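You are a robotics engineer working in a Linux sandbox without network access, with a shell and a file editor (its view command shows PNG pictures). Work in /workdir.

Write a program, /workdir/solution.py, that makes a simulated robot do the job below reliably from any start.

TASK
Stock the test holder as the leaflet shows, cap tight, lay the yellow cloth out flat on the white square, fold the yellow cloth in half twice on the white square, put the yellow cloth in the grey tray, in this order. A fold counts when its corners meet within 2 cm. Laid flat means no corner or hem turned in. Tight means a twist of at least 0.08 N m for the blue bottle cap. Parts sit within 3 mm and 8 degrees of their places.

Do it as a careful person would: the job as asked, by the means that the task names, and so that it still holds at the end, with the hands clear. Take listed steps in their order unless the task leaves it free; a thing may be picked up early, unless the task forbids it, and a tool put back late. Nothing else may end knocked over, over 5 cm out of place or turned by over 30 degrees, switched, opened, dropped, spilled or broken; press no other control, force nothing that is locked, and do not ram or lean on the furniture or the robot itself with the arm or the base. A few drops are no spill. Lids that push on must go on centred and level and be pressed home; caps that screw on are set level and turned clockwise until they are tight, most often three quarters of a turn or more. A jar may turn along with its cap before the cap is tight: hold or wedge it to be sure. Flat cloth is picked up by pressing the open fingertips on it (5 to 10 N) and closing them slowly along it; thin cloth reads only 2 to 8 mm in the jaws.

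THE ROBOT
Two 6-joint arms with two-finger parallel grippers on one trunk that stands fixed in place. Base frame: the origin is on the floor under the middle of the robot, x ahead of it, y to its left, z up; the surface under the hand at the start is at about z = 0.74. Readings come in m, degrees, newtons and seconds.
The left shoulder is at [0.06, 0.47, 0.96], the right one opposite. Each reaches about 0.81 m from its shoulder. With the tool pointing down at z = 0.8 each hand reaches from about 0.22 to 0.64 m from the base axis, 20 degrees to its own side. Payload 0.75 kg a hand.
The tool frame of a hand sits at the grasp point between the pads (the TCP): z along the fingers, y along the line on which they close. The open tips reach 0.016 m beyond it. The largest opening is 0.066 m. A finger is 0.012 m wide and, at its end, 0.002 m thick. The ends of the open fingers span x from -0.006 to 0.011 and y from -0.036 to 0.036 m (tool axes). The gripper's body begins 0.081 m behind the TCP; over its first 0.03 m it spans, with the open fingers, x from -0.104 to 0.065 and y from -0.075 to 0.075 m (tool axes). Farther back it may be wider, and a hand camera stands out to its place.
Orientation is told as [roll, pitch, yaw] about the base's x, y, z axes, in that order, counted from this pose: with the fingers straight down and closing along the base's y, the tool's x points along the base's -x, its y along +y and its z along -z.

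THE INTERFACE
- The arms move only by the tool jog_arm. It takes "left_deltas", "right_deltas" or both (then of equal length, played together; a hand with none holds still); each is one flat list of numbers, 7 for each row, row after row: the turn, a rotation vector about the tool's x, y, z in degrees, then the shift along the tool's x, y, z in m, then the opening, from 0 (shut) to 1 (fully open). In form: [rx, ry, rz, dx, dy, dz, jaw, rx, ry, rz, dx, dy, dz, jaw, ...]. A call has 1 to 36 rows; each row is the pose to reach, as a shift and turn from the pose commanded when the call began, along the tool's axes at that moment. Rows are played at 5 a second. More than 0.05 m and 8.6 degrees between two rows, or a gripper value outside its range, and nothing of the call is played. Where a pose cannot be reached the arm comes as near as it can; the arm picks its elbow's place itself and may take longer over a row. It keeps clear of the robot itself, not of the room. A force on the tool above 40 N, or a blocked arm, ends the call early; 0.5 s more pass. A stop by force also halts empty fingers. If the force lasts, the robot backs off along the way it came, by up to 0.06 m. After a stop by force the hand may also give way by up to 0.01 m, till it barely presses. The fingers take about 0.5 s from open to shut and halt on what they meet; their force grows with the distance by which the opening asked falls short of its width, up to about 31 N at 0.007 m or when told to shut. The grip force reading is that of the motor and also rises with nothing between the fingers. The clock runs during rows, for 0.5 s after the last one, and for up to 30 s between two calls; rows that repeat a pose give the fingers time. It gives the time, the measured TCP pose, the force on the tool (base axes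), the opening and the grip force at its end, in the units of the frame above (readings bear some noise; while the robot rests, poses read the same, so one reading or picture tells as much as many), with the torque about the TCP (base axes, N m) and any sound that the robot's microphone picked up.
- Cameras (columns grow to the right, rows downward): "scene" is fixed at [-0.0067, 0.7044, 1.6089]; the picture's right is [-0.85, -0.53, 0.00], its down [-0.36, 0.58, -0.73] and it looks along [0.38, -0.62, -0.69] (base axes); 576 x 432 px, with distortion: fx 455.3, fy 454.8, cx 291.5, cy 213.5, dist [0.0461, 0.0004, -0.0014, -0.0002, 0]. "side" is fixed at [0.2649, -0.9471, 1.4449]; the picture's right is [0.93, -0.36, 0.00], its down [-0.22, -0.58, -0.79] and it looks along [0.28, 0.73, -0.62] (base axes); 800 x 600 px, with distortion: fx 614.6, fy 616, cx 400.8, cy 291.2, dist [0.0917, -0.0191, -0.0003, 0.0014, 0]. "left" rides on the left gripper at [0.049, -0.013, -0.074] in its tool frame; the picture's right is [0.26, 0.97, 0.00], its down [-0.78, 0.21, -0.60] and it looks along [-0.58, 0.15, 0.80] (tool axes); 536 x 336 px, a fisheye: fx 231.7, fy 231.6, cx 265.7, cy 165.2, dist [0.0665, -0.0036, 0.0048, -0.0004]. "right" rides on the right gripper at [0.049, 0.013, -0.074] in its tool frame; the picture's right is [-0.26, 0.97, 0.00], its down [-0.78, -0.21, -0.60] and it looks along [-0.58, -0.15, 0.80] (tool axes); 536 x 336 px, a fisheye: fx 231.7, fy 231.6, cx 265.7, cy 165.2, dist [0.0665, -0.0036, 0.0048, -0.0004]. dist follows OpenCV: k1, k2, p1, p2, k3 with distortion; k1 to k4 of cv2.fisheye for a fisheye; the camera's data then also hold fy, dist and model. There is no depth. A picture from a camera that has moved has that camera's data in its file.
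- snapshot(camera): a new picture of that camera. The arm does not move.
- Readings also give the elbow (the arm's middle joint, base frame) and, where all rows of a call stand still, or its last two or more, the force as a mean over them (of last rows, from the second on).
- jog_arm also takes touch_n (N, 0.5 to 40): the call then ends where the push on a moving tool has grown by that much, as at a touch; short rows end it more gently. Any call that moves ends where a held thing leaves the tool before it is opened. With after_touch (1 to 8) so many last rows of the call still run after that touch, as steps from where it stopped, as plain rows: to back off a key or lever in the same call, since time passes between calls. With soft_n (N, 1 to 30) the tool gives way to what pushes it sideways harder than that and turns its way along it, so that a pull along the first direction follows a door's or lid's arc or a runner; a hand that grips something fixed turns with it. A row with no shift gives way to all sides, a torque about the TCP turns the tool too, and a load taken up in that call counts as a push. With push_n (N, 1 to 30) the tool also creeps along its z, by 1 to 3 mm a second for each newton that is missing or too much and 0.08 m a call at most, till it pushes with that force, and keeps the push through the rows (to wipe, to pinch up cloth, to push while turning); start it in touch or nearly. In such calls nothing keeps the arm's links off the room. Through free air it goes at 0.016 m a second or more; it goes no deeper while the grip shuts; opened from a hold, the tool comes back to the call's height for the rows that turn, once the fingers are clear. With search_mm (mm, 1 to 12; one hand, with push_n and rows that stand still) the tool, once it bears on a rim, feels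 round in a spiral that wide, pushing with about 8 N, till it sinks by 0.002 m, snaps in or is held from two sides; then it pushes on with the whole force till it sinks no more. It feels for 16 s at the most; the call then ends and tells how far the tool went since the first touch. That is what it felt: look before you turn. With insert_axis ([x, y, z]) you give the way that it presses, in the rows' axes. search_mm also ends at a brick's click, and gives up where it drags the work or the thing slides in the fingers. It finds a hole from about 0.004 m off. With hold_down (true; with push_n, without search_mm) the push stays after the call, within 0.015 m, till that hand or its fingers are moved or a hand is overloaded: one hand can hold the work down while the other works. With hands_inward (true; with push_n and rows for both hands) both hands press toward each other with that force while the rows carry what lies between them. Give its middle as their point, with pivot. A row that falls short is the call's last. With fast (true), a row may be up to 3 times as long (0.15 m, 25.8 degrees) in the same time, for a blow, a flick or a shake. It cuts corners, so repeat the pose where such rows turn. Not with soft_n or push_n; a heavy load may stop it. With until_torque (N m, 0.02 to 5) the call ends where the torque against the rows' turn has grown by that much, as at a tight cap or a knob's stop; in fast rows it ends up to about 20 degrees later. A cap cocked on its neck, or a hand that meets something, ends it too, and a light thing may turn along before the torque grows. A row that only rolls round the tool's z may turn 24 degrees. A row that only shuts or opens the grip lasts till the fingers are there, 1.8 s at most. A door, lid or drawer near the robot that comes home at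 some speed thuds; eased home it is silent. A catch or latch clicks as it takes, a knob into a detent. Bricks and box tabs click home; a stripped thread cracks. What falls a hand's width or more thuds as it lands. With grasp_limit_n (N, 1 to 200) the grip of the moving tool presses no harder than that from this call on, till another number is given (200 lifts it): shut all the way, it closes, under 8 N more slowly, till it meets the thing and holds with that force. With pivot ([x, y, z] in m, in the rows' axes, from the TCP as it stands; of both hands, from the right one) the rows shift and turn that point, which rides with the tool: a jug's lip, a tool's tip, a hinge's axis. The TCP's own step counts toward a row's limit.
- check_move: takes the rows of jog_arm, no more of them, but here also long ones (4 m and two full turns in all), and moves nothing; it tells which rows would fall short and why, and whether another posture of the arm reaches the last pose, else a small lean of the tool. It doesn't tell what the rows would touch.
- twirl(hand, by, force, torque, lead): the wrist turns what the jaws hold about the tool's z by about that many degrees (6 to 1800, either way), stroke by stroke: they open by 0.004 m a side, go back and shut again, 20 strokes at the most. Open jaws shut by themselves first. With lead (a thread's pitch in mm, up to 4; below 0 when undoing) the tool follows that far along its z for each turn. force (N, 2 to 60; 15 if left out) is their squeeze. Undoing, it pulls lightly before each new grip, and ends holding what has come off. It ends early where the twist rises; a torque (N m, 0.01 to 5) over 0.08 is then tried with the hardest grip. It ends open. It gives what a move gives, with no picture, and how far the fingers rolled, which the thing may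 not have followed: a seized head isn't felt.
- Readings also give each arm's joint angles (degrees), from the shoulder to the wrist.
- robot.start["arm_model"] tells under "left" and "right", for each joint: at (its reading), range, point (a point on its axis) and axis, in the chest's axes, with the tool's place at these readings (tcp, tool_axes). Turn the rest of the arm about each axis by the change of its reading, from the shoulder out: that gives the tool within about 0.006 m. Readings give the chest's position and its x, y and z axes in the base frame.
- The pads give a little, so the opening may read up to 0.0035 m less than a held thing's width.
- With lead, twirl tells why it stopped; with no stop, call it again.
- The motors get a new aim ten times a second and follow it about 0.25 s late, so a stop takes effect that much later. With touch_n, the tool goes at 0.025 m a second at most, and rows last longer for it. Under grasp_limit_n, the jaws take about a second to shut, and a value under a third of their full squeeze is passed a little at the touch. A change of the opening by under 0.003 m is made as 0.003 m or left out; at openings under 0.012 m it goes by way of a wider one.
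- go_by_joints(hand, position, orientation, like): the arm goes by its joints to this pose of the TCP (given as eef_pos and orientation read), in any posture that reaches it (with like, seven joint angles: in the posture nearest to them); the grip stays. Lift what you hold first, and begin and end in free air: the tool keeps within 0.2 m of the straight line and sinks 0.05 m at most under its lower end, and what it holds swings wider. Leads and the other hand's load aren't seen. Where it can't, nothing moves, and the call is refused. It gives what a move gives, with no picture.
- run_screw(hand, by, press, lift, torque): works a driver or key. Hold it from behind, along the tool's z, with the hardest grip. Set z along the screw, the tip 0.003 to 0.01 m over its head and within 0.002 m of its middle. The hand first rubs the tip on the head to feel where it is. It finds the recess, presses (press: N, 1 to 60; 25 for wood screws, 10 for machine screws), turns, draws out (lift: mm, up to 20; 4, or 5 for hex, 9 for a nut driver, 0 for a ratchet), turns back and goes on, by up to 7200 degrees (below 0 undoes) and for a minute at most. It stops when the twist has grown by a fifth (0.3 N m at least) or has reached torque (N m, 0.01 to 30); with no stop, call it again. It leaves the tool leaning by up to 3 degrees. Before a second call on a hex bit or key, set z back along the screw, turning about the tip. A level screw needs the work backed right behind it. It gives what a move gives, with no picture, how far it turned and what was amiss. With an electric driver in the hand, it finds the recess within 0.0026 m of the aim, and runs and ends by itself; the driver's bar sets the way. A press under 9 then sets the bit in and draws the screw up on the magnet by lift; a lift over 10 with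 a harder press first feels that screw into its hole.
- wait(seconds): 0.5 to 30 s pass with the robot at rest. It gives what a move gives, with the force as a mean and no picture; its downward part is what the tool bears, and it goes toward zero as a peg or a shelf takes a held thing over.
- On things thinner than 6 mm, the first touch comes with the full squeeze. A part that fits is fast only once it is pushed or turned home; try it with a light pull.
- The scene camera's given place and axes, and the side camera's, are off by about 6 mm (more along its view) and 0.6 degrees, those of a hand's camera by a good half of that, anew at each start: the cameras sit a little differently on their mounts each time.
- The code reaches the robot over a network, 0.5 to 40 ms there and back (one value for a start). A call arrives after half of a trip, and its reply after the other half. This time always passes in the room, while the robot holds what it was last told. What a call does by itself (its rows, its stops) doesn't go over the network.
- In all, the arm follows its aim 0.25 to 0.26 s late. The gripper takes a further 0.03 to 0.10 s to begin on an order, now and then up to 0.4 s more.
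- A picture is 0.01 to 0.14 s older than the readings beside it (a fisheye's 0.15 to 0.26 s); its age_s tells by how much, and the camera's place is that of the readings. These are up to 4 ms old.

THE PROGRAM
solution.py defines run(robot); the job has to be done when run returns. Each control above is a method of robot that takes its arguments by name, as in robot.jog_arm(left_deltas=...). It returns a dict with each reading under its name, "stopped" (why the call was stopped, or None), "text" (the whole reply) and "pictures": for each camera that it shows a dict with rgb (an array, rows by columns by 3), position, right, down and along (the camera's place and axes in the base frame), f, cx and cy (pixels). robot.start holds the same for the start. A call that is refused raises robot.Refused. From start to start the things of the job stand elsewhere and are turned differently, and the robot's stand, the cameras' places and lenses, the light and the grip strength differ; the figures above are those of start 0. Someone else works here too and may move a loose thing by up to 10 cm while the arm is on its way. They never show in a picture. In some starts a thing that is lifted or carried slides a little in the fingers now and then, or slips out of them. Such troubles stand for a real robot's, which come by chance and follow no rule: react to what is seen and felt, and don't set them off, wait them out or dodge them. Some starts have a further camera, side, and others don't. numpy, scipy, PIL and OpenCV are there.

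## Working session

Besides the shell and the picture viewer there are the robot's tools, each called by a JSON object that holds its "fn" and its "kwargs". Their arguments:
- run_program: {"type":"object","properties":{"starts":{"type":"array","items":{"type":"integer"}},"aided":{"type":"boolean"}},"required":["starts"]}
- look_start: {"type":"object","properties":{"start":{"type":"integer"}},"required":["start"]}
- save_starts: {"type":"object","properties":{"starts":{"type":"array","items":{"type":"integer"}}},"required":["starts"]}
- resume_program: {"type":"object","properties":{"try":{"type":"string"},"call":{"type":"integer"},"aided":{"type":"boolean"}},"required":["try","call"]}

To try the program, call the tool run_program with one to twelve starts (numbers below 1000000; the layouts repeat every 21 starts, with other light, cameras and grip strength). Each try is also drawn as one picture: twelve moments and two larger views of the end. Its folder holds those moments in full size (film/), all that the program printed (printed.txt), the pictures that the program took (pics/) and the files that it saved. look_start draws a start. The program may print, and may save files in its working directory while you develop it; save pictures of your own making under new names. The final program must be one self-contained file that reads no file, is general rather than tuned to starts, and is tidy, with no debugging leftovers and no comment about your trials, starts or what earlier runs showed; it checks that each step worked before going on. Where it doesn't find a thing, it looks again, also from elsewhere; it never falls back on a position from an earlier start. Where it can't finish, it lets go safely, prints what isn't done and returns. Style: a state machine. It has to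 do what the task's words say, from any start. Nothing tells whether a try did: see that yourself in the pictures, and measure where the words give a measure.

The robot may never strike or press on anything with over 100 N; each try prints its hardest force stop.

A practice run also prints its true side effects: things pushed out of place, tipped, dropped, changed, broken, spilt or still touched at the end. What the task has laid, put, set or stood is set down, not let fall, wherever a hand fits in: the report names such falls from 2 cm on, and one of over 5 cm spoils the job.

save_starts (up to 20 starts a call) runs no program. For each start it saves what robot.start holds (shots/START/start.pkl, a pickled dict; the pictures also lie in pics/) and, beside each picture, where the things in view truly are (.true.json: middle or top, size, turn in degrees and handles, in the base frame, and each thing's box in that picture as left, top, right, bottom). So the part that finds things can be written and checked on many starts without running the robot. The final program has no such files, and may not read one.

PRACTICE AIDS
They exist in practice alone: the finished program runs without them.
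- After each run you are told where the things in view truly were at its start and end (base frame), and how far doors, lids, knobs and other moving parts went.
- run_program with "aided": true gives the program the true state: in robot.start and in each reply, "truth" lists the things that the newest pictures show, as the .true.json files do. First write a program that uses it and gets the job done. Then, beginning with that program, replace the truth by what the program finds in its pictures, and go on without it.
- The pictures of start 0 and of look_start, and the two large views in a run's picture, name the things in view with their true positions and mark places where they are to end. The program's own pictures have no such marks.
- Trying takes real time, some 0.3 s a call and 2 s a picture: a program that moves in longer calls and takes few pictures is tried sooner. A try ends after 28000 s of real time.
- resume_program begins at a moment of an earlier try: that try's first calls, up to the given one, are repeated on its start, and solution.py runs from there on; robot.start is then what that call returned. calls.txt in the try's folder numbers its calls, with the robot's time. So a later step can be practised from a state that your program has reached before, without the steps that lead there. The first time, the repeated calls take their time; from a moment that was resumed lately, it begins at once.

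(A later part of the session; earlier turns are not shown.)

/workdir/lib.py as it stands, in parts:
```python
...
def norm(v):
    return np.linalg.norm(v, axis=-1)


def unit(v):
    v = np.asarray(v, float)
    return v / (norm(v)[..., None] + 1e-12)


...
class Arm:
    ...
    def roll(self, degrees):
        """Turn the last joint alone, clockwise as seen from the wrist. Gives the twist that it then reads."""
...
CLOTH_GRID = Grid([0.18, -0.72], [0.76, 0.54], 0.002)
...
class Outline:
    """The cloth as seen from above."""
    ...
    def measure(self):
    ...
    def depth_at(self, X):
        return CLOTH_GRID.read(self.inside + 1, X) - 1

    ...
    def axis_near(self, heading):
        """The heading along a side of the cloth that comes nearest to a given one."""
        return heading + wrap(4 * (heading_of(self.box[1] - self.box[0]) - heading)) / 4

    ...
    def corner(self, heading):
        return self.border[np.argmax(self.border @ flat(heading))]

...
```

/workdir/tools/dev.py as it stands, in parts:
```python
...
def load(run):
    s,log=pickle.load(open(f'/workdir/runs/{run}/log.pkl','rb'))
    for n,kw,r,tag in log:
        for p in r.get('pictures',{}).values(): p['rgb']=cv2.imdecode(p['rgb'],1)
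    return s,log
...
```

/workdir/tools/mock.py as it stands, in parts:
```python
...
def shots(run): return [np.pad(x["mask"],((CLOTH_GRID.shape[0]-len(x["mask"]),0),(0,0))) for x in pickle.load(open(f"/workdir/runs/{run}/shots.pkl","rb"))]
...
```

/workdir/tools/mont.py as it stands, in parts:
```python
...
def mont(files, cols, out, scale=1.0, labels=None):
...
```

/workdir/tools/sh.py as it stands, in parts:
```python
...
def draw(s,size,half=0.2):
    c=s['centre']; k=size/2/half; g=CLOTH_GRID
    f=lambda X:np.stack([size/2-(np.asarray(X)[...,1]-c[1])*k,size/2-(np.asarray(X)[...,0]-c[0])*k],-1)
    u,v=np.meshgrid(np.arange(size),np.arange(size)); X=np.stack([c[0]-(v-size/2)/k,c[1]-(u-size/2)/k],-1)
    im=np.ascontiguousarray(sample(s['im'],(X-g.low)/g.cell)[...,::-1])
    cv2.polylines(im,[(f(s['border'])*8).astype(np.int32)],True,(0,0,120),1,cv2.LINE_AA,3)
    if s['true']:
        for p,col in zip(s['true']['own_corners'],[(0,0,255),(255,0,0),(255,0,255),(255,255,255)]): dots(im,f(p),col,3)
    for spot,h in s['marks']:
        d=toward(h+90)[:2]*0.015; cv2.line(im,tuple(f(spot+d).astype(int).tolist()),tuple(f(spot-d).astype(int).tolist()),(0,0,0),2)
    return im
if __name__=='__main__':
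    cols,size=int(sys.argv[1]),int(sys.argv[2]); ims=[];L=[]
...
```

```bash
cd /workdir && python3 tools/clog.py 066_start{111,112,113,114,115,116} | cut -c1-330
```

```text
=== 066_start111
392 None 0.28 [394,-147] |T 0.29 top54 > Tow 0.9 t3.8
415 None 0.38 [471,54] |T 0.38 top46 > Lay 1.6 near t4.6,1.8 s0.255
445 None 0.34 [290,44] |T 0.34 top33 > Tow 0.5 t1.8
472 None 0.84 [423,14] |T 0.81 top32 > Lay 0.6 near [closing stopped [('stopped in row 13 (right hand): the held thing left] t2.1,1.4 s0.231
500 None 0.82 [336,31] |T 0.78 top25 > Slide 0.3 pr[0,1,3] sh[3,7,0]
518 None 0.94 [380,61] |T 0.9 top14 > Lay 0.9 far [closing stopped [('stopped in row 10 (left hand): the held thing left ] t2.1,1.8 s0.239
549 None 0.8 [477,14] |T 0.78 top25 > Lay 0.4 near [closing stopped [('stopped in row 15 (left hand): the held thing left ] t1.8,1.4 s0.237
581 None 0.82 [355,22] |T 0.79 top27 > Slide 0.2 pr[-1,1,4] sh[3,7,0]
599 None 1.01 [394,46] |T 0.96 top11 > Slide 0.2 pr[1,1,4] sh[2,4,0] sh[-1,0,0]
618 None 0.96 [428,78] |T 0.92 top16 > Lay 0.7 near [closing stopped [('stopped in row 11 (left hand): the held thing left ] [closing stopped [('stopped in row 5 (left hand): the held thing left t] t2.1,2.4 s0.221
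649 None 0.81 [361,20] |T 0.78 top23 > Slide 0.2 pr[-1,0,4] sh[3,6,0]
667 None 0.99 [397,41] |T 0.95 top13 > Lay 2.5 near [closing stopped [('stopped in row 10 (right hand): the held thing left] t1.8,1.8 s0.223
698 None 0.78 [361,15] |T 0.75 top19 > Slide 0.3 pr[0,1,3] sh[3,7,0]
716 None 0.78 [425,42] |T 0.76 top18 > Lay 0.4 near [closing stopped [('stopped in row 8 (left hand): the held thing left t] t1.8,1.8 s0.239
746 None 0.83 [357,20] |T 0.79 top24 > Slide 0.3 pr[0,1,4] sh[2,3,0] [STOPPED] [END 752 1190.4]
=== 066_start112
367 None 0.31 [380,19] |T 0.32 top53 > Tow 0.5 t2.1
388 None 0.55 [481,52] |T 0.54 top44 > Lay 1.8 near t2.1,2.1 s0.278
422 None 0.37 [297,57] |T 0.37 top27 > Tow 1.1 t2.1
449 None 0.73 [443,47] |T 0.71 top32 > Lay 0.7 near t1.9,2.1 s0.221
476 None 0.69 [325,68] |T 0.67 top25 > Lay 1.6 far t2.1,2.1 s0.23
503 None 0.79 [470,34] |T 0.76 top27 > Lay 0.3 near [closing stopped [('stopped in row 9 (right hand): the held thing left ] t1.9,2.1 s0.236
533 None 0.75 [345,52] |T 0.72 top26 > Slide 0.3 pr[0,0,1] sh[6,12,0] sh[-3,-1,0]
552 None 0.93 [384,83] |T 0.9 top22 > Lay 1.2 far [closing stopped [('stopped in row 17 (left hand): the held thing left ] t1.9,1.9 s0.229
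580 None 0.81 [476,24] |T 0.79 top26 > Lay 0.1 near [closing stopped [('stopped in row 8 (left hand): the held thing left t] [closing stopped [('stopped in row 9 (left hand): the held thing left t] t1.9,1.9 s0.226
613 None 0.82 [352,48] |T 0.8 top29 > Slide 0.3 pr[0,0,1] sh[4,9,0] sh[2,7,0]
632 None 1.0 [393,68] |T 0.96 top11 > Lay 0.4 near [closing stopped [('stopped in row 17 (right hand): the held thing left] t1.9,1.9 s0.241
662 None 0.84 [349,43] |T 0.8 top31 > Slide 0.2 pr[0,0,1] lead! sh[8,12,0] sh[-3,-2,0]
684 0 1.02 [397,70] |T 0.97 top10 > Slide 0.2 pr[-1,1,2] sh[3,13,0] sh[2,12,0] sh[-4,-8,0]
704 0 1.01 [505,184] |T 0.96 top12 > Slide 0.5 pr[0,1,1] sh[-1,1,0]
722 0 1.05 [438,246] |T 1.0 top10 > Slide 0.6 pr[-2,1,1] sh[-2,2,0] sh[-2,2,0]
741 0 1.05 [422,261] |T 1.0 top11 > Slide 0.6 pr[-1,0,1] sh[-4,5,0] sh[3,-1,0]
760 0 1.04 [413,271] |T 1.0 top12 [FirstFold 6.0 [('l',[401,390],-86),('r',[418,150],78)] turn -94 way [ ] [edge [-7. -7. -6.5 -6.5 -6.5]] [edge [-9.5 -9.5 -9. -8.5 -8.5]] [closing stopped [('stopped in row 8 (left hand): the held thing left t] t2.1,1.7
791 None 0.53 [432,200] |T 0.52 top18 d[21,21,237,255,256,274] > Tow 1.5 t2.1 [STOPPED] [END 802 1313.9]
=== 066_start113
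429 None 0.24 [376,-51] |T 0.25 top66 > Tow 0.2 t3.0
450 None 0.46 [487,84] |T 0.45 top39 d[58,162,164,179,189,238] > Lay 2.7 near [closing stopped [('stopped in row 17 (right hand): the held thing left] t2.6,1.9 s0.253
484 None 0.57 [314,43] |T 0.56 top36 > Tow 1.1 far t1.9
511 None 0.68 [443,61] |T 0.67 top33 > Lay 0.6 near t2.2,1.9 s0.215
541 None 0.7 [353,47] |T 0.69 top23 > Lay 1.0 far [closing stopped [('stopped in row 16 (right hand): the held thing left] t2.2,2.2 s0.244
571 None 0.83 [474,40] |T 0.82 top25 > Lay 0.7 near t2.2,2.2 s0.239
600 None 0.79 [345,51] |T 0.77 top21 > Slide 0.3 pr[0,0,3] sh[3,7,0]
618 None 0.98 [385,82] |T 0.94 top16 > Lay 0.3 near [closing stopped [('stopped in row 15 (left hand): the held thing left ] t2.2,2.2 s0.231
648 None 0.75 [353,53] |T 0.73 top26 > Slide 0.3 pr[-1,0,3] sh[4,8,0] sh[3,8,0] sh[2,4,0]
668 None 0.98 [395,82] |T 0.95 top17 > Lay 0.7 far [closing stopped [('stopped in row 8 (left hand): the held thing left t] [closing stopped [('stopped in row 4 (left hand): the held thing left t] t2.2,1.9 s0.242
697 None 0.82 [471,38] |T 0.8 top24 > Lay 0.2 near [closing stopped [('stopped in row 15 (left hand): the held thing left ] t1.9,1.9 s0.243
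729 None 0.82 [355,41] |T 0.8 top23 > Slide 0.3 pr[-1,1,3] sh[3,6,0]
747 None 0.97 [402,69] |T 0.94 top16 > Lay 0.2 near [closing stopped [('stopped in row 10 (right hand): the held thing left] [closing stopped [('stopped in row 7 (right hand): the held thing left ] t1.9,1.9 s0.241
776 None 0.79 [360,41] |T 0.78 top30 > Slide 0.2 pr[0,1,3] sh[3,6,0]
794 None 0.95 [405,66] |T 0.92 top17 [STOPPED] [END 794 1227.2]
=== 066_start114
278 None 0.29 [420,-231] |T 0.31 top58 > Tow 1.1 t2.5
299 None 0.36 [417,30] |T 0.36 top54 > Tow 0.4 t2.5
320 None 0.4 [490,162] |T 0.4 top39 > Tow 0.6 t2.0
341 None 0.72 [451,37] |T 0.71 top31 > Lay 1.1 near t2.2,2.5 s0.213
369 None 0.78 [360,15] |T 0.77 top27 > Slide 0.3 pr[-1,-1,4] sh[4,7,0] sh[4,7,0] sh[-6,-9,0]
389 None 0.99 [406,42] |T 0.97 top18 > Lay 2.5 near t2.0,2.5 s0.224
413 None 0.81 [352,11] |T 0.77 top20 > Slide 0.3 pr[-1,0,4] sh[5,10,0] sh[-4,-5,0]
432 None 1.02 [398,33] |T 0.98 top9 > Slide 0.2 pr[0,1,4] sh[5,10,0] sh[4,10,0] sh[-5,-9,0]
452 0 1.03 [448,85] |T 1.0 top8 [FirstFold 3.0 [('l',[441,201],92),('r',[451,-37],92)] turn -92 way [ 0] [edge [-10. -10. -10. -10. -10.]] [edge [-5. -3. -2.5 -3. -4.5]] [closing stopped [('stopped in row 11 (right hand): the held thing left] [closing stopped [('stopped in row 5 (left hand): the held thing left t] t2.2,2.0
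482 None 0.47 [431,94] |T 0.47 top25 d[16,29,240,254,256,269] > Lay 2.3 near t2.2,2.5 s0.23
506 None 0.49 [322,17] |T 0.49 top37 d[41,202,212,227,239,254] > Lay 0.5 near t2.8,2.2 s0.225
533 None 0.41 [311,20] |T 0.41 top34 d[43,174,215,215,237,260] > Tow 1.3 far t2.0
554 None 0.71 [435,35] |T 0.68 top31 > Lay 0.6 near [closing stopped [('stopped in row 16 (right hand): the held thing left] t2.0,2.0 s0.233
582 None 0.75 [351,13] |T 0.73 top22 > Slide 0.3 pr[0,1,4] sh[4,8,0] sh[-3,-3,0]
601 0 1.01 [387,36] |T 0.98 top10 > Slide 0.2 pr[-1,2,4] sh[1,4,0] sh[0,-1,0]
620 0 1.02 [431,77] |T 0.98 top7 [FirstFold 2.9 [('l',[428,192],89),('r',[428,-43],89)] turn -89 way [ 0] [edge [-10. -10.5 -10.5 -11. -11. ]] [edge [-8. -7.5 -7.5 -7.5 -8. ]] [closing stopped [('stopped in row 8 (left hand): the held thing left t] t2.0,2.0
649 1 0.52 [434,97] -2 [264,259,259] [127,130,117] gaps [4,5,9,7] sq 135 |T 0.51 top19 d[2,8,255,255,256,256] [SecondFold 3.5 [('l',[335,154],88),('r',[331,56],88)] turn 0 way [ 0.9] [edge [-0.5 0. 0. 0. ]] [edge [-1. -1. -0.5 -0.5 0. ]] [edge [ 0. 0. -1. -1. -1.5]] [edge [-0.5 0. 0. 0.5 0.5]] shut0.543 [scraped [('l',0.0022),('
=== 066_start115
264 None 0.25 [375,-102] |T 0.26 top55 > Tow 1.1 t4.5
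285 None 0.3 [486,91] |T 0.31 top43 d[23,109,124,125,128,233] > Lay 1.9 near t3.0,2.4 s0.253
319 None 0.25 [288,74] |T 0.27 top37 d[17,117,122,214,223,303] > Tow 0.6 t2.4
346 None 0.4 [479,-4] |T 0.4 top38 > Lay 2.2 near t2.1,2.1 s0.284
377 None 0.36 [288,21] |T 0.36 top21 d[36,184,202,203,215,353] > Tow 0.7 t2.1
398 None 0.36 [526,48] |T 0.37 top30 d[36,180,197,201,215,326] > Lay 5.2 near t2.1,2.1 s0.267
424 None 0.36 [289,43] |T 0.36 top18 d[17,183,189,190,195,348] > Tow 1.0 t2.4
445 None 0.77 [458,42] |T 0.74 top33 > Lay 0.5 near [closing stopped [('stopped in row 17 (right hand): the held thing left] t2.4,2.1 s0.225
478 None 0.71 [336,28] |T 0.68 top25 > Lay 0.9 far t2.1,2.1 s0.239
505 None 0.82 [475,45] |T 0.79 top22 > Lay 0.4 near t2.1,2.1 s0.225
534 None 0.84 [357,30] |T 0.81 top17 > Slide 0.2 pr[0,1,3] sh[5,9,0] sh[4,9,0] sh[-5,-6,0]
554 None 1.02 [399,57] |T 0.97 top18 > Lay 3.1 near [closing stopped [('stopped in row 17 (left hand): the held thing left ] t2.1,0.0 t2.4 s0.205
586 None 0.68 [352,33] |T 0.66 top28 > Lay 0.8 near t2.1,2.7 s0.212
615 None 0.7 [348,40] |T 0.68 top29 > Lay 0.8 far [closing stopped [('stopped in row 17 (left hand): the held thing left ] t1.8,1.8 s0.197 [STOPPED] [END 629 1069.1]
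=== 066_start116
278 None 0.25 [426,-139] |T 0.27 top54 > Tow 0.7 t2.2
305 None 0.43 [462,71] |T 0.41 top40 > Lay 0.8 near t2.6,2.2 s0.222
335 None 0.72 [345,55] |T 0.69 top26 > Lay 0.8 far [closing stopped [('stopped in row 8 (right hand): the held thing left ] t2.2,1.9 s0.235
363 None 0.82 [475,37] |T 0.78 top30 > Lay 0.5 near t2.2,2.2 s0.234
388 None 0.81 [357,42] |T 0.77 top29 > Slide 0.2 pr[0,0,3] sh[5,9,0] sh[-2,1,0]
407 0 1.01 [398,65] |T 0.96 top9 > Slide 0.2 pr[1,-1,3] sh[2,7,0] sh[0,1,0]
426 None 0.99 [473,140] |T 0.94 top10 > Lay 0.5 near t2.2,1.9 s0.24
453 None 0.83 [354,47] |T 0.8 top27 > Slide 0.2 pr[-1,0,3] sh[4,8,0] sh[-4,-2,0]
472 0 1.01 [400,71] |T 0.96 top9 > Slide 0.2 pr[-2,0,3] sh[3,8,0] sh[-1,2,0]
491 None 1.0 [464,134] |T 0.95 top11 > Lay 0.4 near t1.9,1.9 s0.24
516 None 0.85 [352,43] |T 0.82 top18 > Slide 0.2 pr[1,1,3] sh[4,10,0] sh[-5,-6,0]
535 None 1.01 [402,69] |T 0.96 top10 > Slide 0.2 pr[-1,1,3] sh[4,10,0] sh[-1,3,0]
554 None 1.01 [465,132] |T 0.97 top10 > Slide 0.4 pr[-1,-1,2] sh[0,0,0]
572 None 1.03 [432,167] |T 0.99 top12 [FirstFold 2.7 [('l',[431,286],89),('r',[426,45],89)] turn -89 way [ 0.] [edge [-8.5 -8.5 -8.5 -8.5 -8. ]] [edge [-8.5 -8. -8. -8. -7.5]] [closing stopped [('stopped in row 8 (left hand): the held thing left t] t1.9,1.9
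601 1 0.52 [432,120] -1 [265,263,261] [129,127,123] gaps [2,5,7,3] sq 138 |T 0.51 top11 d[5,8,251,255,256,260] [SecondFold 3.9 [('l',[328,177],89),('r',[326,77],89)] turn 0 way [ 1. ] [edge [1.5 1.5 1.5 1.5]] [edge [1. 1. 1. 1. 1.]] [edge [0. 0. 0. 0. 0.]] [edge [2. 2. 2. 2. 2.5]] shut3.613 [scraped [('l',0.0019),('r',0.0019)]] 
629 2 0.26 [506,115] -1 [129,131,129] [133,125,123] gaps [6,14,18,6] sq 142 |T 0.26 top23 d[3,5,6,6,8,10] > Stow 1.6 shut0.834 [scraped [('r',0.003)]]
659 None 0.23 [368,-322] |T 0.26 top29 d[2,7,9,10,13,13] [The job is done.] [END 670 1127.4]
```

```bash
cd /workdir && python3 - <<'EOF'
import sys; sys.path.insert(0,'/workdir/tools')
from sh import *
ims=[];L=[]
for st in (106,108,110):
    S=pickle.load(open(f'/workdir/runs/066_start{st}/shots.pkl','rb'))
    for s in S:
        if s['area']>0.9:
            ims.append(draw(s,270,0.165)); L.append(f"{st} #{s['call']} {s['area']:.2f} {s['true']['lies_open']}")
print(len(ims))
mont(ims[:30],6,'/workdir/view/a.png',labels=L[:30])
EOF
```

```text
33
```

View /workdir/view/a.png

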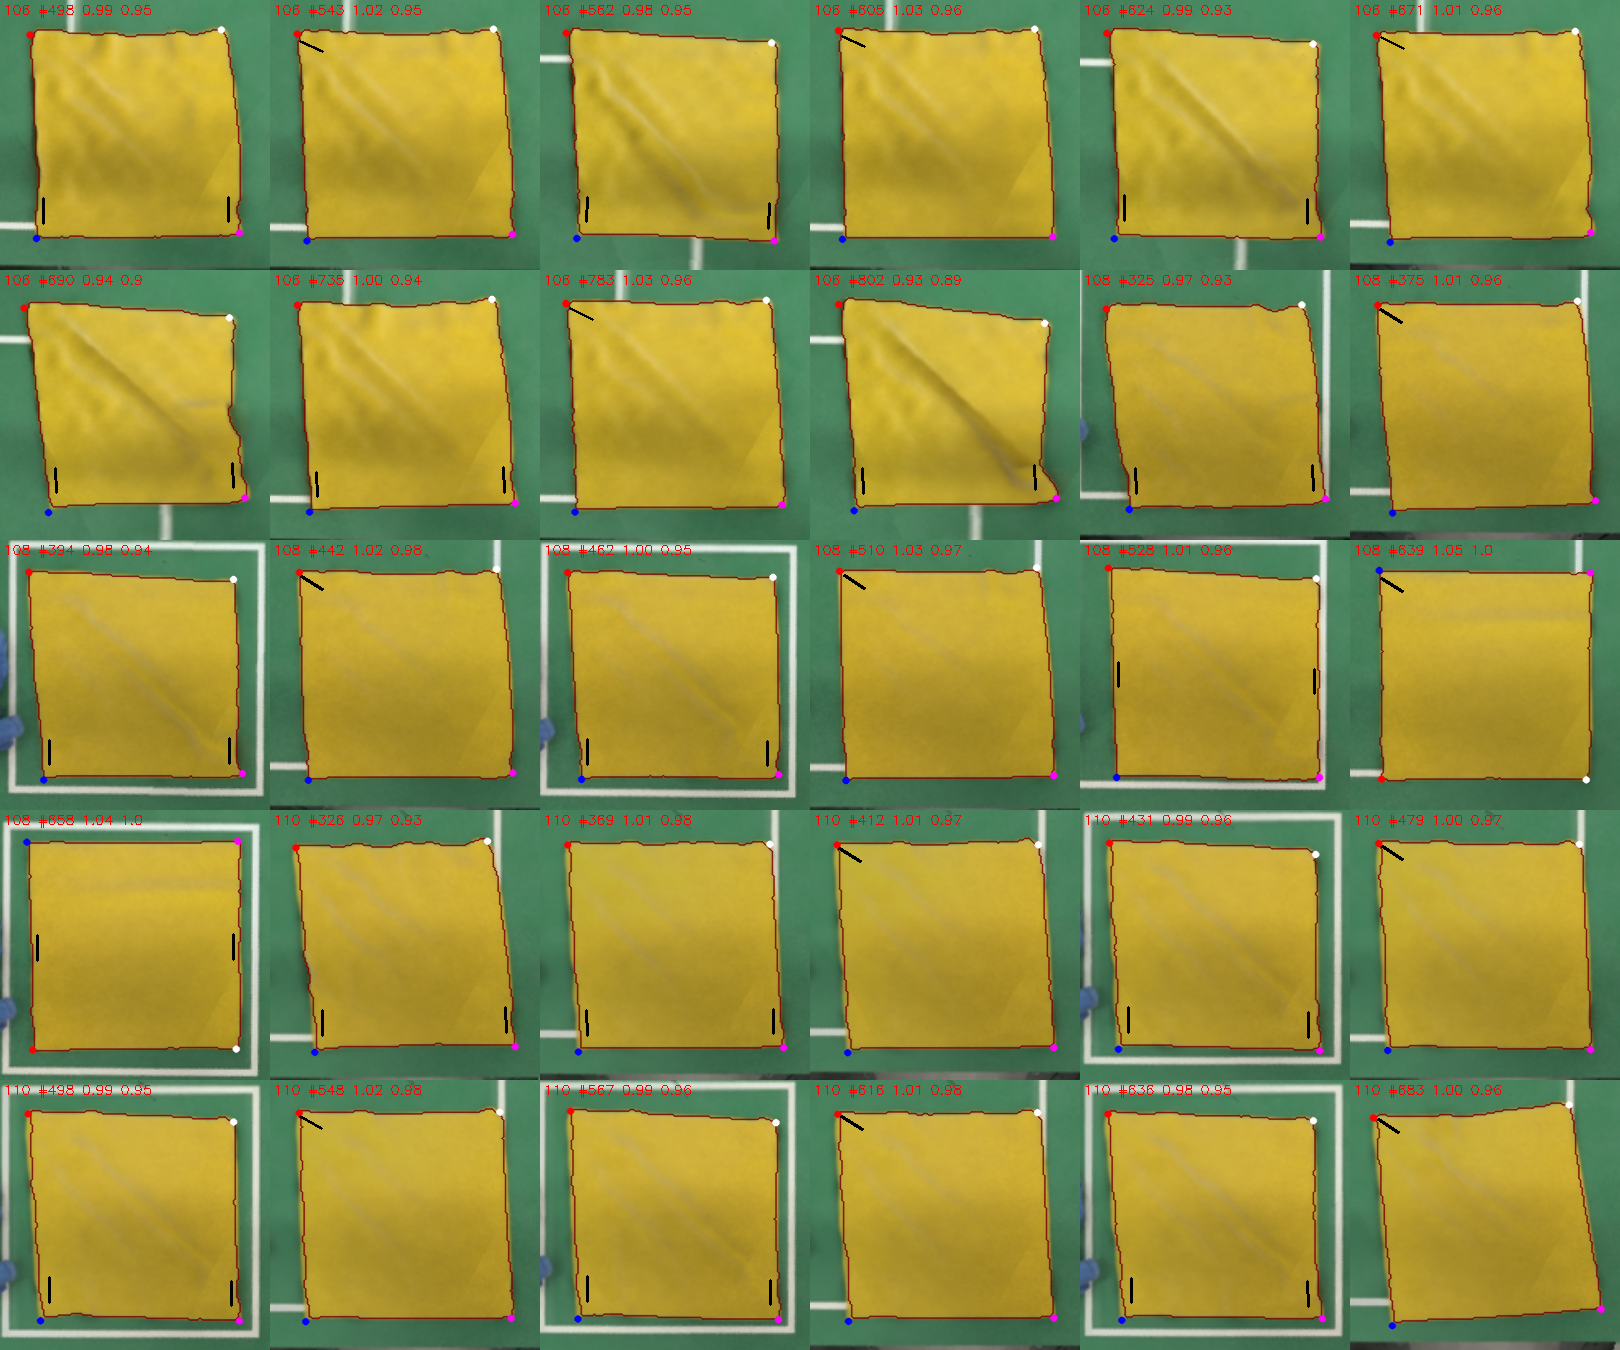

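```bash
cd /workdir && python3 - <<'EOF'
import sys; sys.path.insert(0,'/workdir/tools')
from sh import *
ims=[];L=[]
for st in (109,111,112,113,114,115):
    S=pickle.load(open(f'/workdir/runs/066_start{st}/shots.pkl','rb'))
    S=[s for s in S if s['area']>0.9]
    if st==109: S=S[:7]+S[-2:]
    for s in S:
        ims.append(draw(s,270,0.165)); L.append(f"{st} #{s['call']} {s['area']:.2f} {s['true']['lies_open']}")
print(len(ims))
mont(ims[:30],6,'/workdir/view/a.png',labels=L[:30])
EOF
```

```text
30
```

View /workdir/view/a.png

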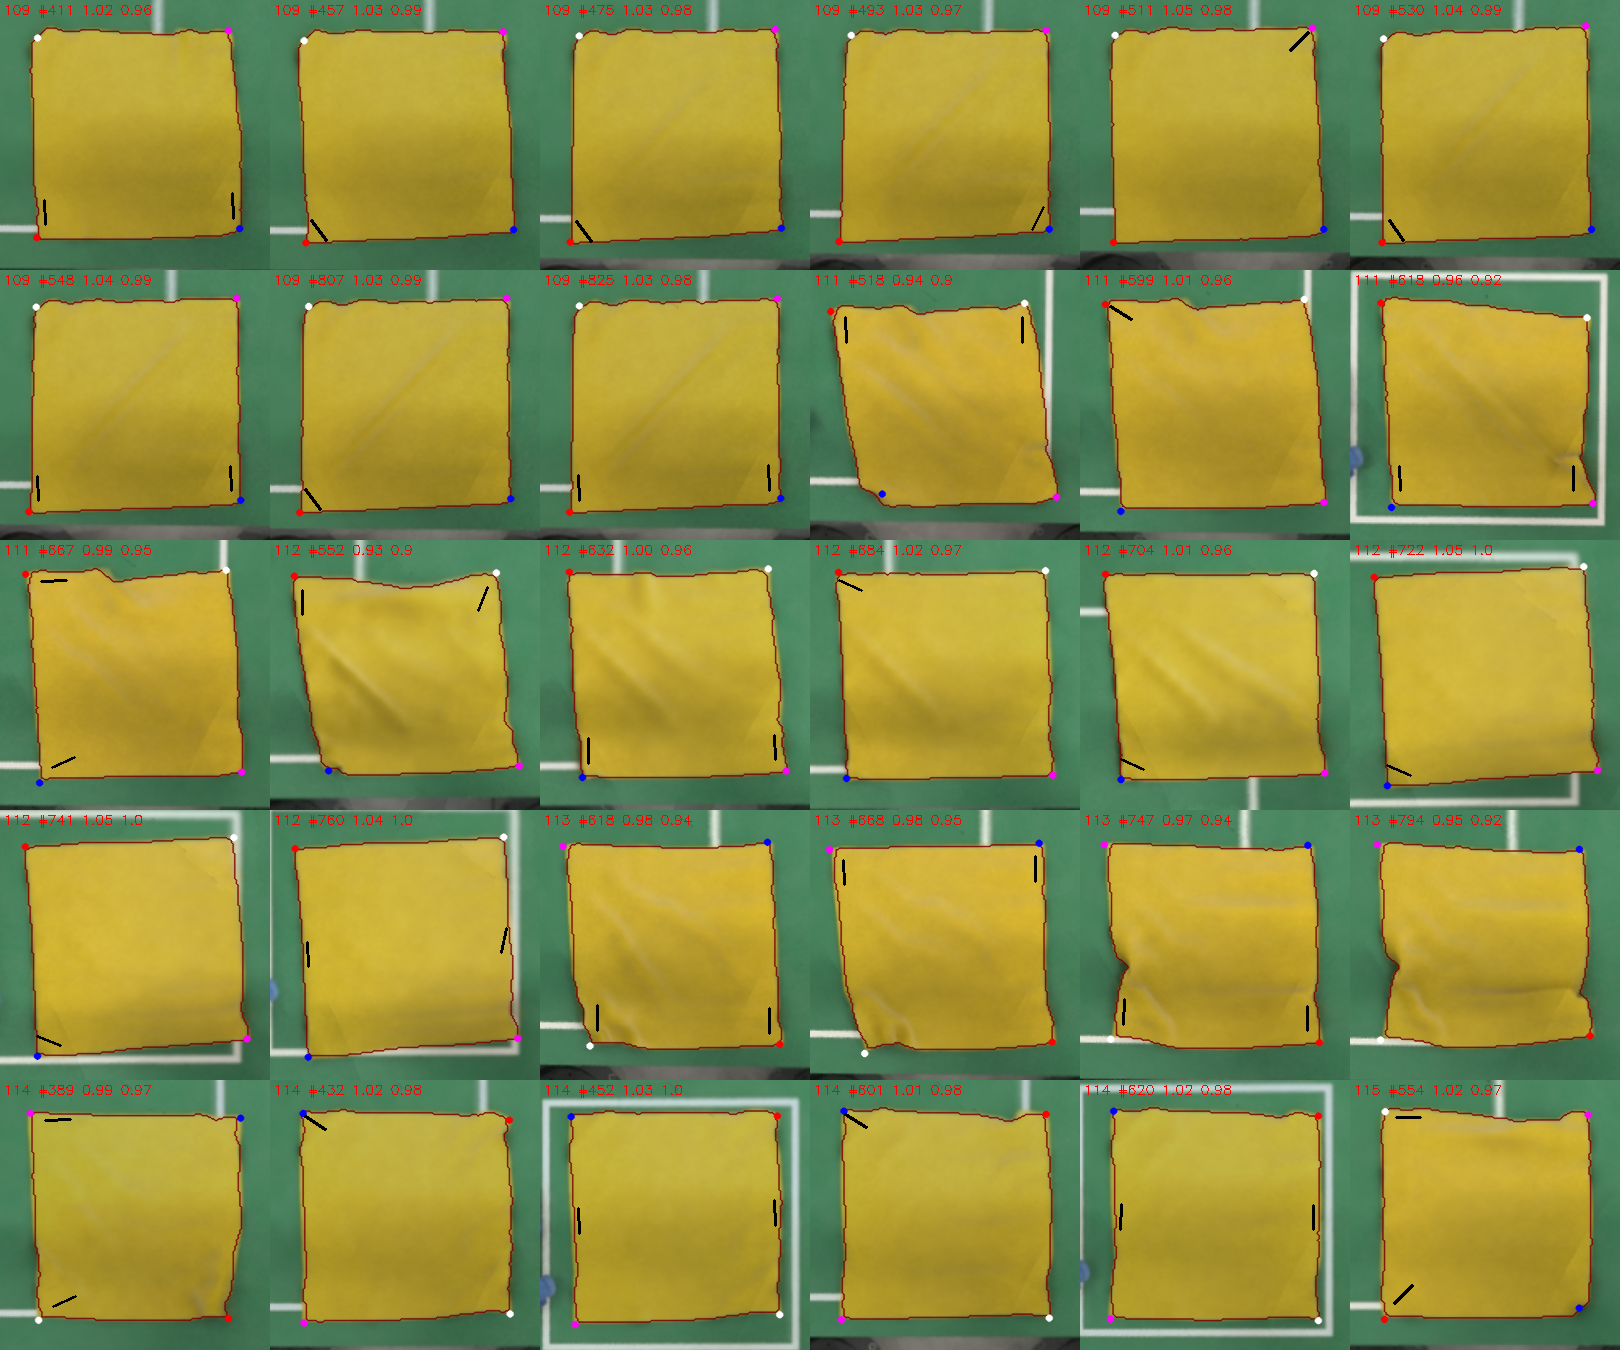

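```bash
cd /workdir && python3 - <<'EOF'
import sys; sys.path.insert(0,'/workdir/tools')
from sh import *
ims=[];L=[]
for st,calls in ((105,(553,581,607)),(107,(451,479,505)),(116,(601,629,659)),(108,(557,688,716)),(112,(760,791)),(114,(452,482,649))):
    S=pickle.load(open(f'/workdir/runs/066_start{st}/shots.pkl','rb'))
    for s in S:
        if s['call'] in calls:
            ims.append(draw(s,270,0.165 if s['area']>0.4 else 0.125)); L.append(f"{st} #{s['call']} {s['area']:.2f} {s['true']['lies_open']}")
mont(ims[:30],6,'/workdir/view/a.png',labels=L[:30])
EOF
for s in 105 107 116 108 114; do echo == $s; grep -A14 "SecondFold" runs/066_start$s/out.txt | grep -E "Second|shut|scraped|far corner|Stow|tray \[" | cut -c1-150; done; grep -B1 -A12 "FirstFold" runs/066_start11[24]/out.txt | cut -d- -f2- | cut -c1-170 | grep -v true
```

```text
== 105
   SecondFold 3.1 [('l', [364, 181], 89), ('r', [362, 81], 89)] turn 0 way [ 1.   -0.02]
      shut [ 0.235 -1.059  0.261] [-0.108  0.438  2.334]
      scraped [('l', 0.0021), ('r', 0.0015)]
      far corner [539.288 182.427] -4.999999999999977 -7.999999999999989
      tray [-0.534 -0.376  0.063]
   Stow 1.7 [('r', [442, 78], -91)] turn 100 way 
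      shut [-5.312  1.417  1.427]
== 107
   SecondFold 3.2 [('l', [361, 166], 92), ('r', [365, 66], 92)] turn 0 way [1.    0.029]
      shut [-0.8   -3.692  1.068] [0.215 1.829 4.198]
      scraped [('l', 0.0022), ('r', 0.0025)]
      far corner [558.111 175.911] -7.499999999999979 0.5000000000000178
      tray [-0.669  0.108  0.582]
   Stow 1.4 [('r', [486, 60], 78)] turn 93 way 
      shut [-8.256  4.687  2.3  ]
== 116
   SecondFold 3.9 [('l', [328, 177], 89), ('r', [326, 77], 89)] turn 0 way [ 1.    -0.019]
      shut [ 6.331 -5.319  3.509] [-7.457  3.613  4.354]
      scraped [('l', 0.0019), ('r', 0.0019)]
      far corner [565.251 181.458] 2.7755575615628914e-14 5.000000000000022
      tray [-0.467 -0.054  0.547]
   Stow 1.6 [('r', [471, 66], 89)] turn 93 way 
      shut [-3.548  0.834  2.642]
== 108
   SecondFold 3.8 [('l', [324, 170], 90), ('r', [324, 74], 90)] turn 0 way [1. 0.]
      shut [ 1.628 -4.008  2.029] [-0.473  1.762  6.964]
      scraped [('l', 0.0013), ('r', 0.002)]
      far corner [559.117 176.846] 2.50000000000003 0.5000000000000178
== 114
   SecondFold 3.5 [('l', [335, 154], 88), ('r', [331, 56], 88)] turn 0 way [ 0.999 -0.042]
      shut [ 4.45  -1.646  2.623] [-1.484  0.543  5.182]
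      scraped [('l', 0.0022), ('r', 0.0025)]
      far corner [567.983 155.002] 1.500000000000029 2.000000000000019
86), ('r', [418, 150], 78)] turn -94 way [ 0. -1.]
      edge [-7.  -7.  -6.5 -6.5 -6.5]
      edge [-9.5 -9.5 -9.  -8.5 -8.5]
      closing stopped [('stopped in row 8 (left hand): the held thing left the tool; the commanded pose is now the measured one', 0.0374), ('stopped in row 8 (left hand):
      took 0.046 [('l', 0.0021), ('r', 0.0017)]
791 1281.5 CLOTH None 0.53  [432, 200] -3 [277, 271, 262] [123, 132, 119] gaps [16, 16, 10, 21] sq 163 tray 518 
   Tow 1.5 [('l', [534, 164], 40)] turn -45 way [-0.377 -0.926]
      took 0.046 [('l', 0.0021)]
STOPPED
KeyboardInterrupt
END 802 1313.9
-
37], 92)] turn -92 way [ 0. -1.]
      edge [-10. -10. -10. -10. -10.]
      edge [-5.  -3.  -2.5 -3.  -4.5]
      closing stopped [('stopped in row 11 (right hand): the held thing left the tool; the commanded pose is now the measured one', 0.0258), ('stopped in row 11 (right ha
      closing stopped [('stopped in row 5 (left hand): the held thing left the tool; the commanded pose is now the measured one', 0.0076), ('stopped in row 5 (left hand):
      took 0.046 [('l', 0.0022), ('r', 0.002)]
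482 771.1 CLOTH None 0.47  [431, 94] 3 [264, 264, 259] [117, 117, 109] gaps [16, 9, 11, 17] sq 144 tray 578 
   Lay 2.3 [('l', [552, 116], 0), ('r', [326, 112], 22)] turn 89 way [-1.  0.]
      took 0.046 [('l', 0.0022), ('r', 0.0025)]
      stretch 0.227 0.23 0.0022 0.0025
506 828.7 CLOTH None 0.49  [322, 17] -29 [198, 148, 104] [149, 227, 216] gaps [95, 18, 19, 18] sq 280 tray 592 
-
43], 89)] turn -89 way [ 0. -1.]
      edge [-10.  -10.5 -10.5 -11.  -11. ]
      edge [-8.  -7.5 -7.5 -7.5 -8. ]
      closing stopped [('stopped in row 8 (left hand): the held thing left the tool; the commanded pose is now the measured one', 0.0367), ('stopped in row 8 (left hand):
      took 0.046 [('l', 0.002), ('r', 0.002)]
649 1074.0 CLOTH 1 0.52  [434, 97] -2 [264, 259, 259] [127, 130, 117] gaps [4, 5, 9, 7] sq 135 tray 595 
   SecondFold 3.5 [('l', [335, 154], 88), ('r', [331, 56], 88)] turn 0 way [ 0.999 -0.042]
      edge [-0.5  0.   0.   0. ]
      edge [-1.  -1.  -0.5 -0.5  0. ]
      edge [ 0.   0.  -1.  -1.  -1.5]
      edge [-0.5  0.   0.   0.5  0.5]
      shut [ 4.45  -1.646  2.623] [-1.484  0.543  5.182]
```

View /workdir/view/a.png

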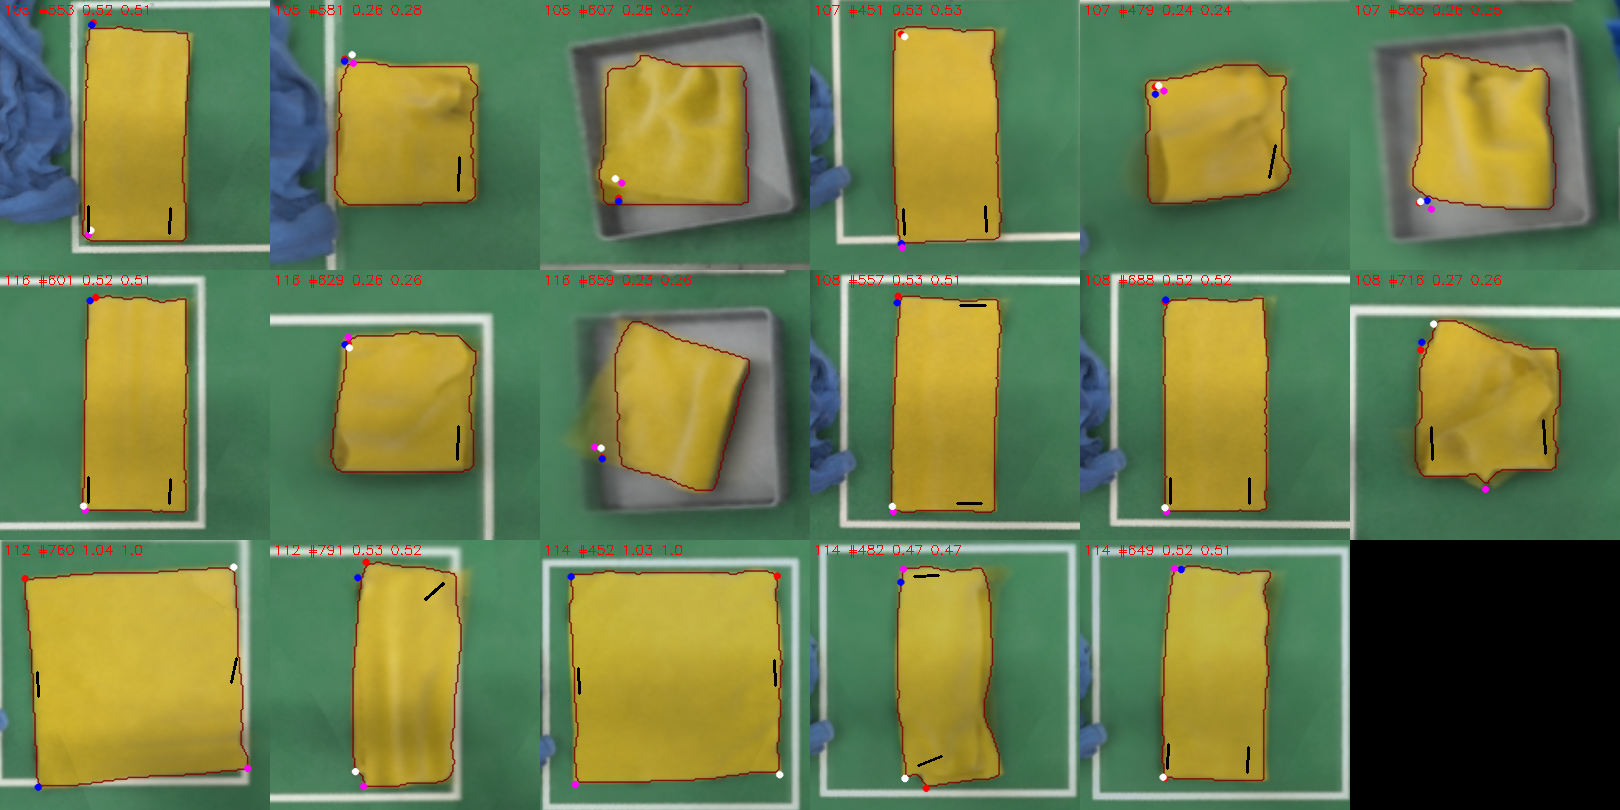

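```bash
cd /workdir && cat > /tmp/ft.py <<'EOF'
import sys,glob; sys.path.insert(0,'/workdir/tools')
from sh import *
def outl(s):
    O=Outline.__new__(Outline); O.mask=s['mask']; O.whole=True; O.measure(); return O
def allshots(lo=0.88):
    for f in sorted(glob.glob('/workdir/runs/0[4-9]*/shots.pkl')):
        try: S=pickle.load(open(f,'rb'))
        except Exception: continue
        for s in S:
            if s['area']>lo and s.get('true') and 'mask' in s and s['mask'].shape==CLOTH_GRID.shape: yield f.split('/')[-2],s
def feats(O):
    c=np.array([O.corner(O.axis_near(0)+t) for t in (45,135,225,315)])
    hems=norm(c-np.roll(c,1,0)); depths=O.depth_at(np.linspace(c,np.roll(c,1,0),30)[2:-2])
    # bluntness: how much of the cloth lies within 3 cm of the tip, against a sharp corner
    bl=[]
    for k in range(4):
        lines=[]
        for j in (k-1,(k+1)%4):
            u=unit(c[j]-c[k]); n=np.array([-u[1],u[0]]); d=O.border-c[k]; m=(d@u>0.03)&(d@u<0.085)&(np.abs(d@n)<0.028)
            if m.sum()<5: lines=None; break
            a=np.polyfit(d[m]@u,d[m]@n,1); lines.append((c[k]+a[1]*n,unit(u+a[0]*n)))
        if not lines: bl.append(.05); continue
        (p,u),(q,v)=lines; t=np.linalg.solve(np.array([u,-v]).T,q-p); X=p+t[0]*u; bl.append(-O.depth_at(X))
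    return c,hems,depths,np.array(bl)
if __name__=='__main__':
    rows=[]
    for run,s in allshots():
        O=outl(s); c,hems,depths,bl=feats(O); T=np.array(s['true']['own_corners']); 
        j=[int(np.argmin(norm(T[:,:2]-x))) for x in c]
        if len(set(j))<4: continue
        T=T[j]; th=norm(T[:,:2]-np.roll(T[:,:2],1,0)); off=np.median(T[:,:2]-c,0)
        rows.append((run,s['call'],O.share,s['true']['lies_open'],hems,th,depths.min(),depths.max(),bl,T[:,2]-.74,norm(c[:2]-c[2:]),O.depth_at(T[:,:2]-off)))
    pickle.dump(rows,open('/tmp/rows.pkl','wb')); print(len(rows))
    mm=lambda x:str((np.array(x)*1e3).round().astype(int).tolist()).replace(' ','')
    for r in sorted(rows,key=lambda r:r[5].min())[:75]:
        print(r[0][:3],r[0][9:],r[1],f'{r[2]:.2f}',r[3],'h',mm(r[4].min()),'th',mm(r[5].min()),'dep',mm([r[6],r[7]]),'bl',mm(r[8].max()),'z',mm(r[9][r[8].argmax()]),'in',mm(r[11].max()),'diag',mm(r[10]))
EOF
python3 /tmp/ft.py
```

```text
287
048 68 337 0.89 0.86 h 198 th 154 dep [-14,7] bl 11 z 1 in 14 diag [352,313]
046 22 384 0.93 0.91 h 183 th 156 dep [-2,27] bl 17 z 14 in 36 diag [341,307]
045 11 330 0.90 0.87 h 197 th 171 dep [-22,15] bl 25 z 1 in 3 diag [323,333]
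048 59 129 0.89 0.86 h 185 th 172 dep [-7,21] bl 21 z 4 in 15 diag [342,305]
048 83 434 0.91 0.87 h 204 th 174 dep [-14,18] bl 15 z 12 in 6 diag [339,315]
051 59 1095 0.92 0.88 h 204 th 175 dep [-16,9] bl 8 z 1 in 15 diag [327,349]
048 89 357 0.89 0.85 h 196 th 178 dep [-8,10] bl 6 z 1 in 15 diag [310,350]
048 68 451 0.90 0.87 h 196 th 187 dep [-4,12] bl 12 z 7 in 5 diag [313,345]
046 22 414 0.90 0.87 h 213 th 188 dep [-12,10] bl 14 z 1 in 10 diag [353,314]
046 42 258 0.94 0.92 h 192 th 189 dep [-3,18] bl 8 z 1 in 13 diag [357,310]
048 89 396 0.91 0.87 h 210 th 190 dep [-16,13] bl 10 z 1 in 1 diag [327,337]
051 59 1153 0.92 0.88 h 202 th 191 dep [-12,8] bl 15 z 1 in 13 diag [324,348]
045 13 558 0.94 0.91 h 191 th 192 dep [1,10] bl 8 z 1 in -3 diag [317,344]
046 62 288 0.89 0.84 h 222 th 192 dep [-4,16] bl 16 z 17 in 3 diag [334,308]
045 13 362 0.94 0.92 h 198 th 193 dep [1,10] bl 7 z 1 in 0 diag [324,338]
045 11 419 0.91 0.87 h 209 th 194 dep [-33,13] bl 35 z 1 in 2 diag [321,346]
048 68 238 0.95 0.9 h 212 th 196 dep [-8,8] bl 6 z 1 in 6 diag [351,333]
051 59 1189 0.95 0.9 h 214 th 197 dep [-8,12] bl 10 z 1 in 4 diag [324,347]
048 83 196 0.94 0.89 h 199 th 200 dep [-7,20] bl 9 z 1 in 3 diag [329,320]
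046 42 282 0.94 0.91 h 212 th 201 dep [-2,27] bl 13 z 1 in 5 diag [361,293]
048 89 163 0.93 0.88 h 208 th 202 dep [-11,11] bl 16 z 1 in 5 diag [325,344]
048 68 357 0.95 0.91 h 216 th 202 dep [-4,24] bl 3 z 3 in 26 diag [359,304]
048 26 394 0.92 0.89 h 218 th 203 dep [-16,15] bl 8 z 1 in 0 diag [331,337]
048 26 361 0.89 0.87 h 216 th 204 dep [-27,11] bl 25 z 1 in 5 diag [323,341]
045 16 502 0.93 0.87 h 222 th 204 dep [-13,9] bl 6 z 10 in 5 diag [349,326]
045 13 494 0.94 0.9 h 204 th 205 dep [-3,11] bl 9 z 3 in -2 diag [322,348]
046 62 252 0.96 0.91 h 222 th 205 dep [-4,13] bl 17 z 17 in 4 diag [355,311]
046 89 344 0.90 0.86 h 206 th 206 dep [-8,16] bl 14 z 19 in 5 diag [298,354]
048 68 307 0.94 0.89 h 226 th 208 dep [-18,11] bl 9 z 1 in 2 diag [350,331]
046 62 270 0.96 0.9 h 224 th 208 dep [-6,16] bl 18 z 18 in 15 diag [339,324]
045 16 384 0.88 0.84 h 206 th 208 dep [-7,16] bl 15 z 18 in 9 diag [319,318]
046 34 186 0.88 0.86 h 210 th 209 dep [-15,15] bl 10 z 2 in 13 diag [306,341]
046 34 272 0.93 0.9 h 204 th 210 dep [-4,16] bl 14 z 1 in 1 diag [315,347]
046 62 128 0.91 0.89 h 208 th 210 dep [-12,16] bl 20 z 28 in 0 diag [341,317]
045 1 1018 0.91 0.84 h 216 th 210 dep [-7,13] bl 8 z 14 in 3 diag [324,332]
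046 59 413 0.93 0.87 h 226 th 211 dep [-12,10] bl 5 z 12 in 9 diag [330,341]
048 62 272 0.92 0.89 h 200 th 212 dep [-8,10] bl 10 z 1 in 1 diag [316,352]
066 111 518 0.94 0.9 h 224 th 213 dep [-9,21] bl 17 z 1 in 11 diag [353,302]
048 59 378 0.90 0.83 h 219 th 213 dep [-1,13] bl 14 z 1 in 9 diag [328,325]
051 59 1119 0.99 0.95 h 210 th 213 dep [-7,10] bl 6 z 1 in 2 diag [353,337]
048 22 626 0.89 0.86 h 204 th 214 dep [-17,11] bl 17 z 1 in -1 diag [349,310]
045 0 445 0.93 0.9 h 222 th 214 dep [-11,12] bl 25 z 1 in 7 diag [352,315]
066 106 802 0.93 0.89 h 217 th 214 dep [-17,8] bl 9 z 8 in -2 diag [355,321]
046 89 260 0.93 0.88 h 227 th 216 dep [-13,15] bl 13 z 1 in 5 diag [301,359]
045 13 592 0.95 0.9 h 228 th 217 dep [-16,11] bl 6 z 1 in 0 diag [348,332]
046 89 413 0.96 0.91 h 218 th 218 dep [-7,18] bl 10 z 1 in 2 diag [313,356]
048 68 270 0.97 0.93 h 233 th 218 dep [-15,9] bl 7 z 1 in 7 diag [351,338]
048 38 426 0.99 0.95 h 222 th 219 dep [-12,8] bl 4 z 1 in -1 diag [344,347]
045 13 622 0.92 0.9 h 214 th 219 dep [-18,12] bl 8 z 2 in -3 diag [324,351]
045 1 934 0.95 0.9 h 215 th 219 dep [-18,10] bl 8 z 4 in 2 diag [320,356]
048 62 239 0.97 0.93 h 218 th 219 dep [-6,8] bl 6 z 1 in -1 diag [326,354]
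046 39 407 0.90 0.87 h 218 th 219 dep [-40,11] bl 25 z 1 in 0 diag [337,334]
046 89 482 0.97 0.93 h 220 th 219 dep [-7,18] bl 8 z 1 in 2 diag [320,355]
045 1 902 0.94 0.9 h 214 th 220 dep [-15,15] bl 5 z 5 in 3 diag [308,361]
046 22 462 0.93 0.88 h 218 th 220 dep [-14,11] bl 8 z 1 in 2 diag [358,306]
045 20 642 0.92 0.87 h 217 th 220 dep [-8,12] bl 9 z 4 in 3 diag [359,308]
046 22 438 0.92 0.88 h 219 th 220 dep [-19,15] bl 11 z 8 in 3 diag [358,304]
066 106 690 0.94 0.9 h 221 th 221 dep [-10,10] bl 6 z 1 in -2 diag [354,317]
045 16 445 0.95 0.9 h 220 th 221 dep [-32,11] bl 16 z 1 in -1 diag [348,336]
048 68 388 0.93 0.89 h 216 th 221 dep [-29,11] bl 10 z 1 in -2 diag [344,340]
045 1 781 0.88 0.82 h 217 th 221 dep [-7,11] bl 7 z 11 in 1 diag [318,335]
046 62 170 0.93 0.9 h 214 th 221 dep [2,14] bl 13 z 27 in -1 diag [357,303]
046 34 204 1.00 0.97 h 220 th 222 dep [-5,16] bl 10 z 1 in -2 diag [329,356]
046 62 216 0.90 0.84 h 220 th 222 dep [-2,18] bl 18 z 20 in 2 diag [336,310]
045 13 525 0.92 0.87 h 218 th 222 dep [-14,11] bl 5 z 1 in -2 diag [344,322]
048 47 199 0.92 0.9 h 220 th 222 dep [-22,9] bl 15 z 1 in 1 diag [327,349]
045 13 393 0.91 0.86 h 212 th 222 dep [-14,8] bl 4 z 1 in -1 diag [347,320]
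046 59 449 0.94 0.92 h 230 th 222 dep [-5,9] bl 8 z 1 in 9 diag [335,335]
046 34 240 0.99 0.96 h 215 th 223 dep [-2,19] bl 16 z 4 in -2 diag [321,357]
046 34 222 0.91 0.91 h 224 th 223 dep [-35,17] bl 13 z 1 in -1 diag [320,351]
046 62 234 0.92 0.88 h 220 th 223 dep [-18,14] bl 17 z 16 in 0 diag [354,311]
048 62 305 0.97 0.93 h 225 th 223 dep [-5,8] bl 10 z 1 in 0 diag [340,347]
046 59 162 0.91 0.87 h 224 th 224 dep [-14,9] bl 10 z 1 in 12 diag [330,334]
045 1 848 0.92 0.89 h 234 th 225 dep [-26,12] bl 5 z 1 in 3 diag [325,356]
046 23 449 0.96 0.92 h 225 th 225 dep [-12,18] bl 18 z 0 in -3 diag [322,354]
```

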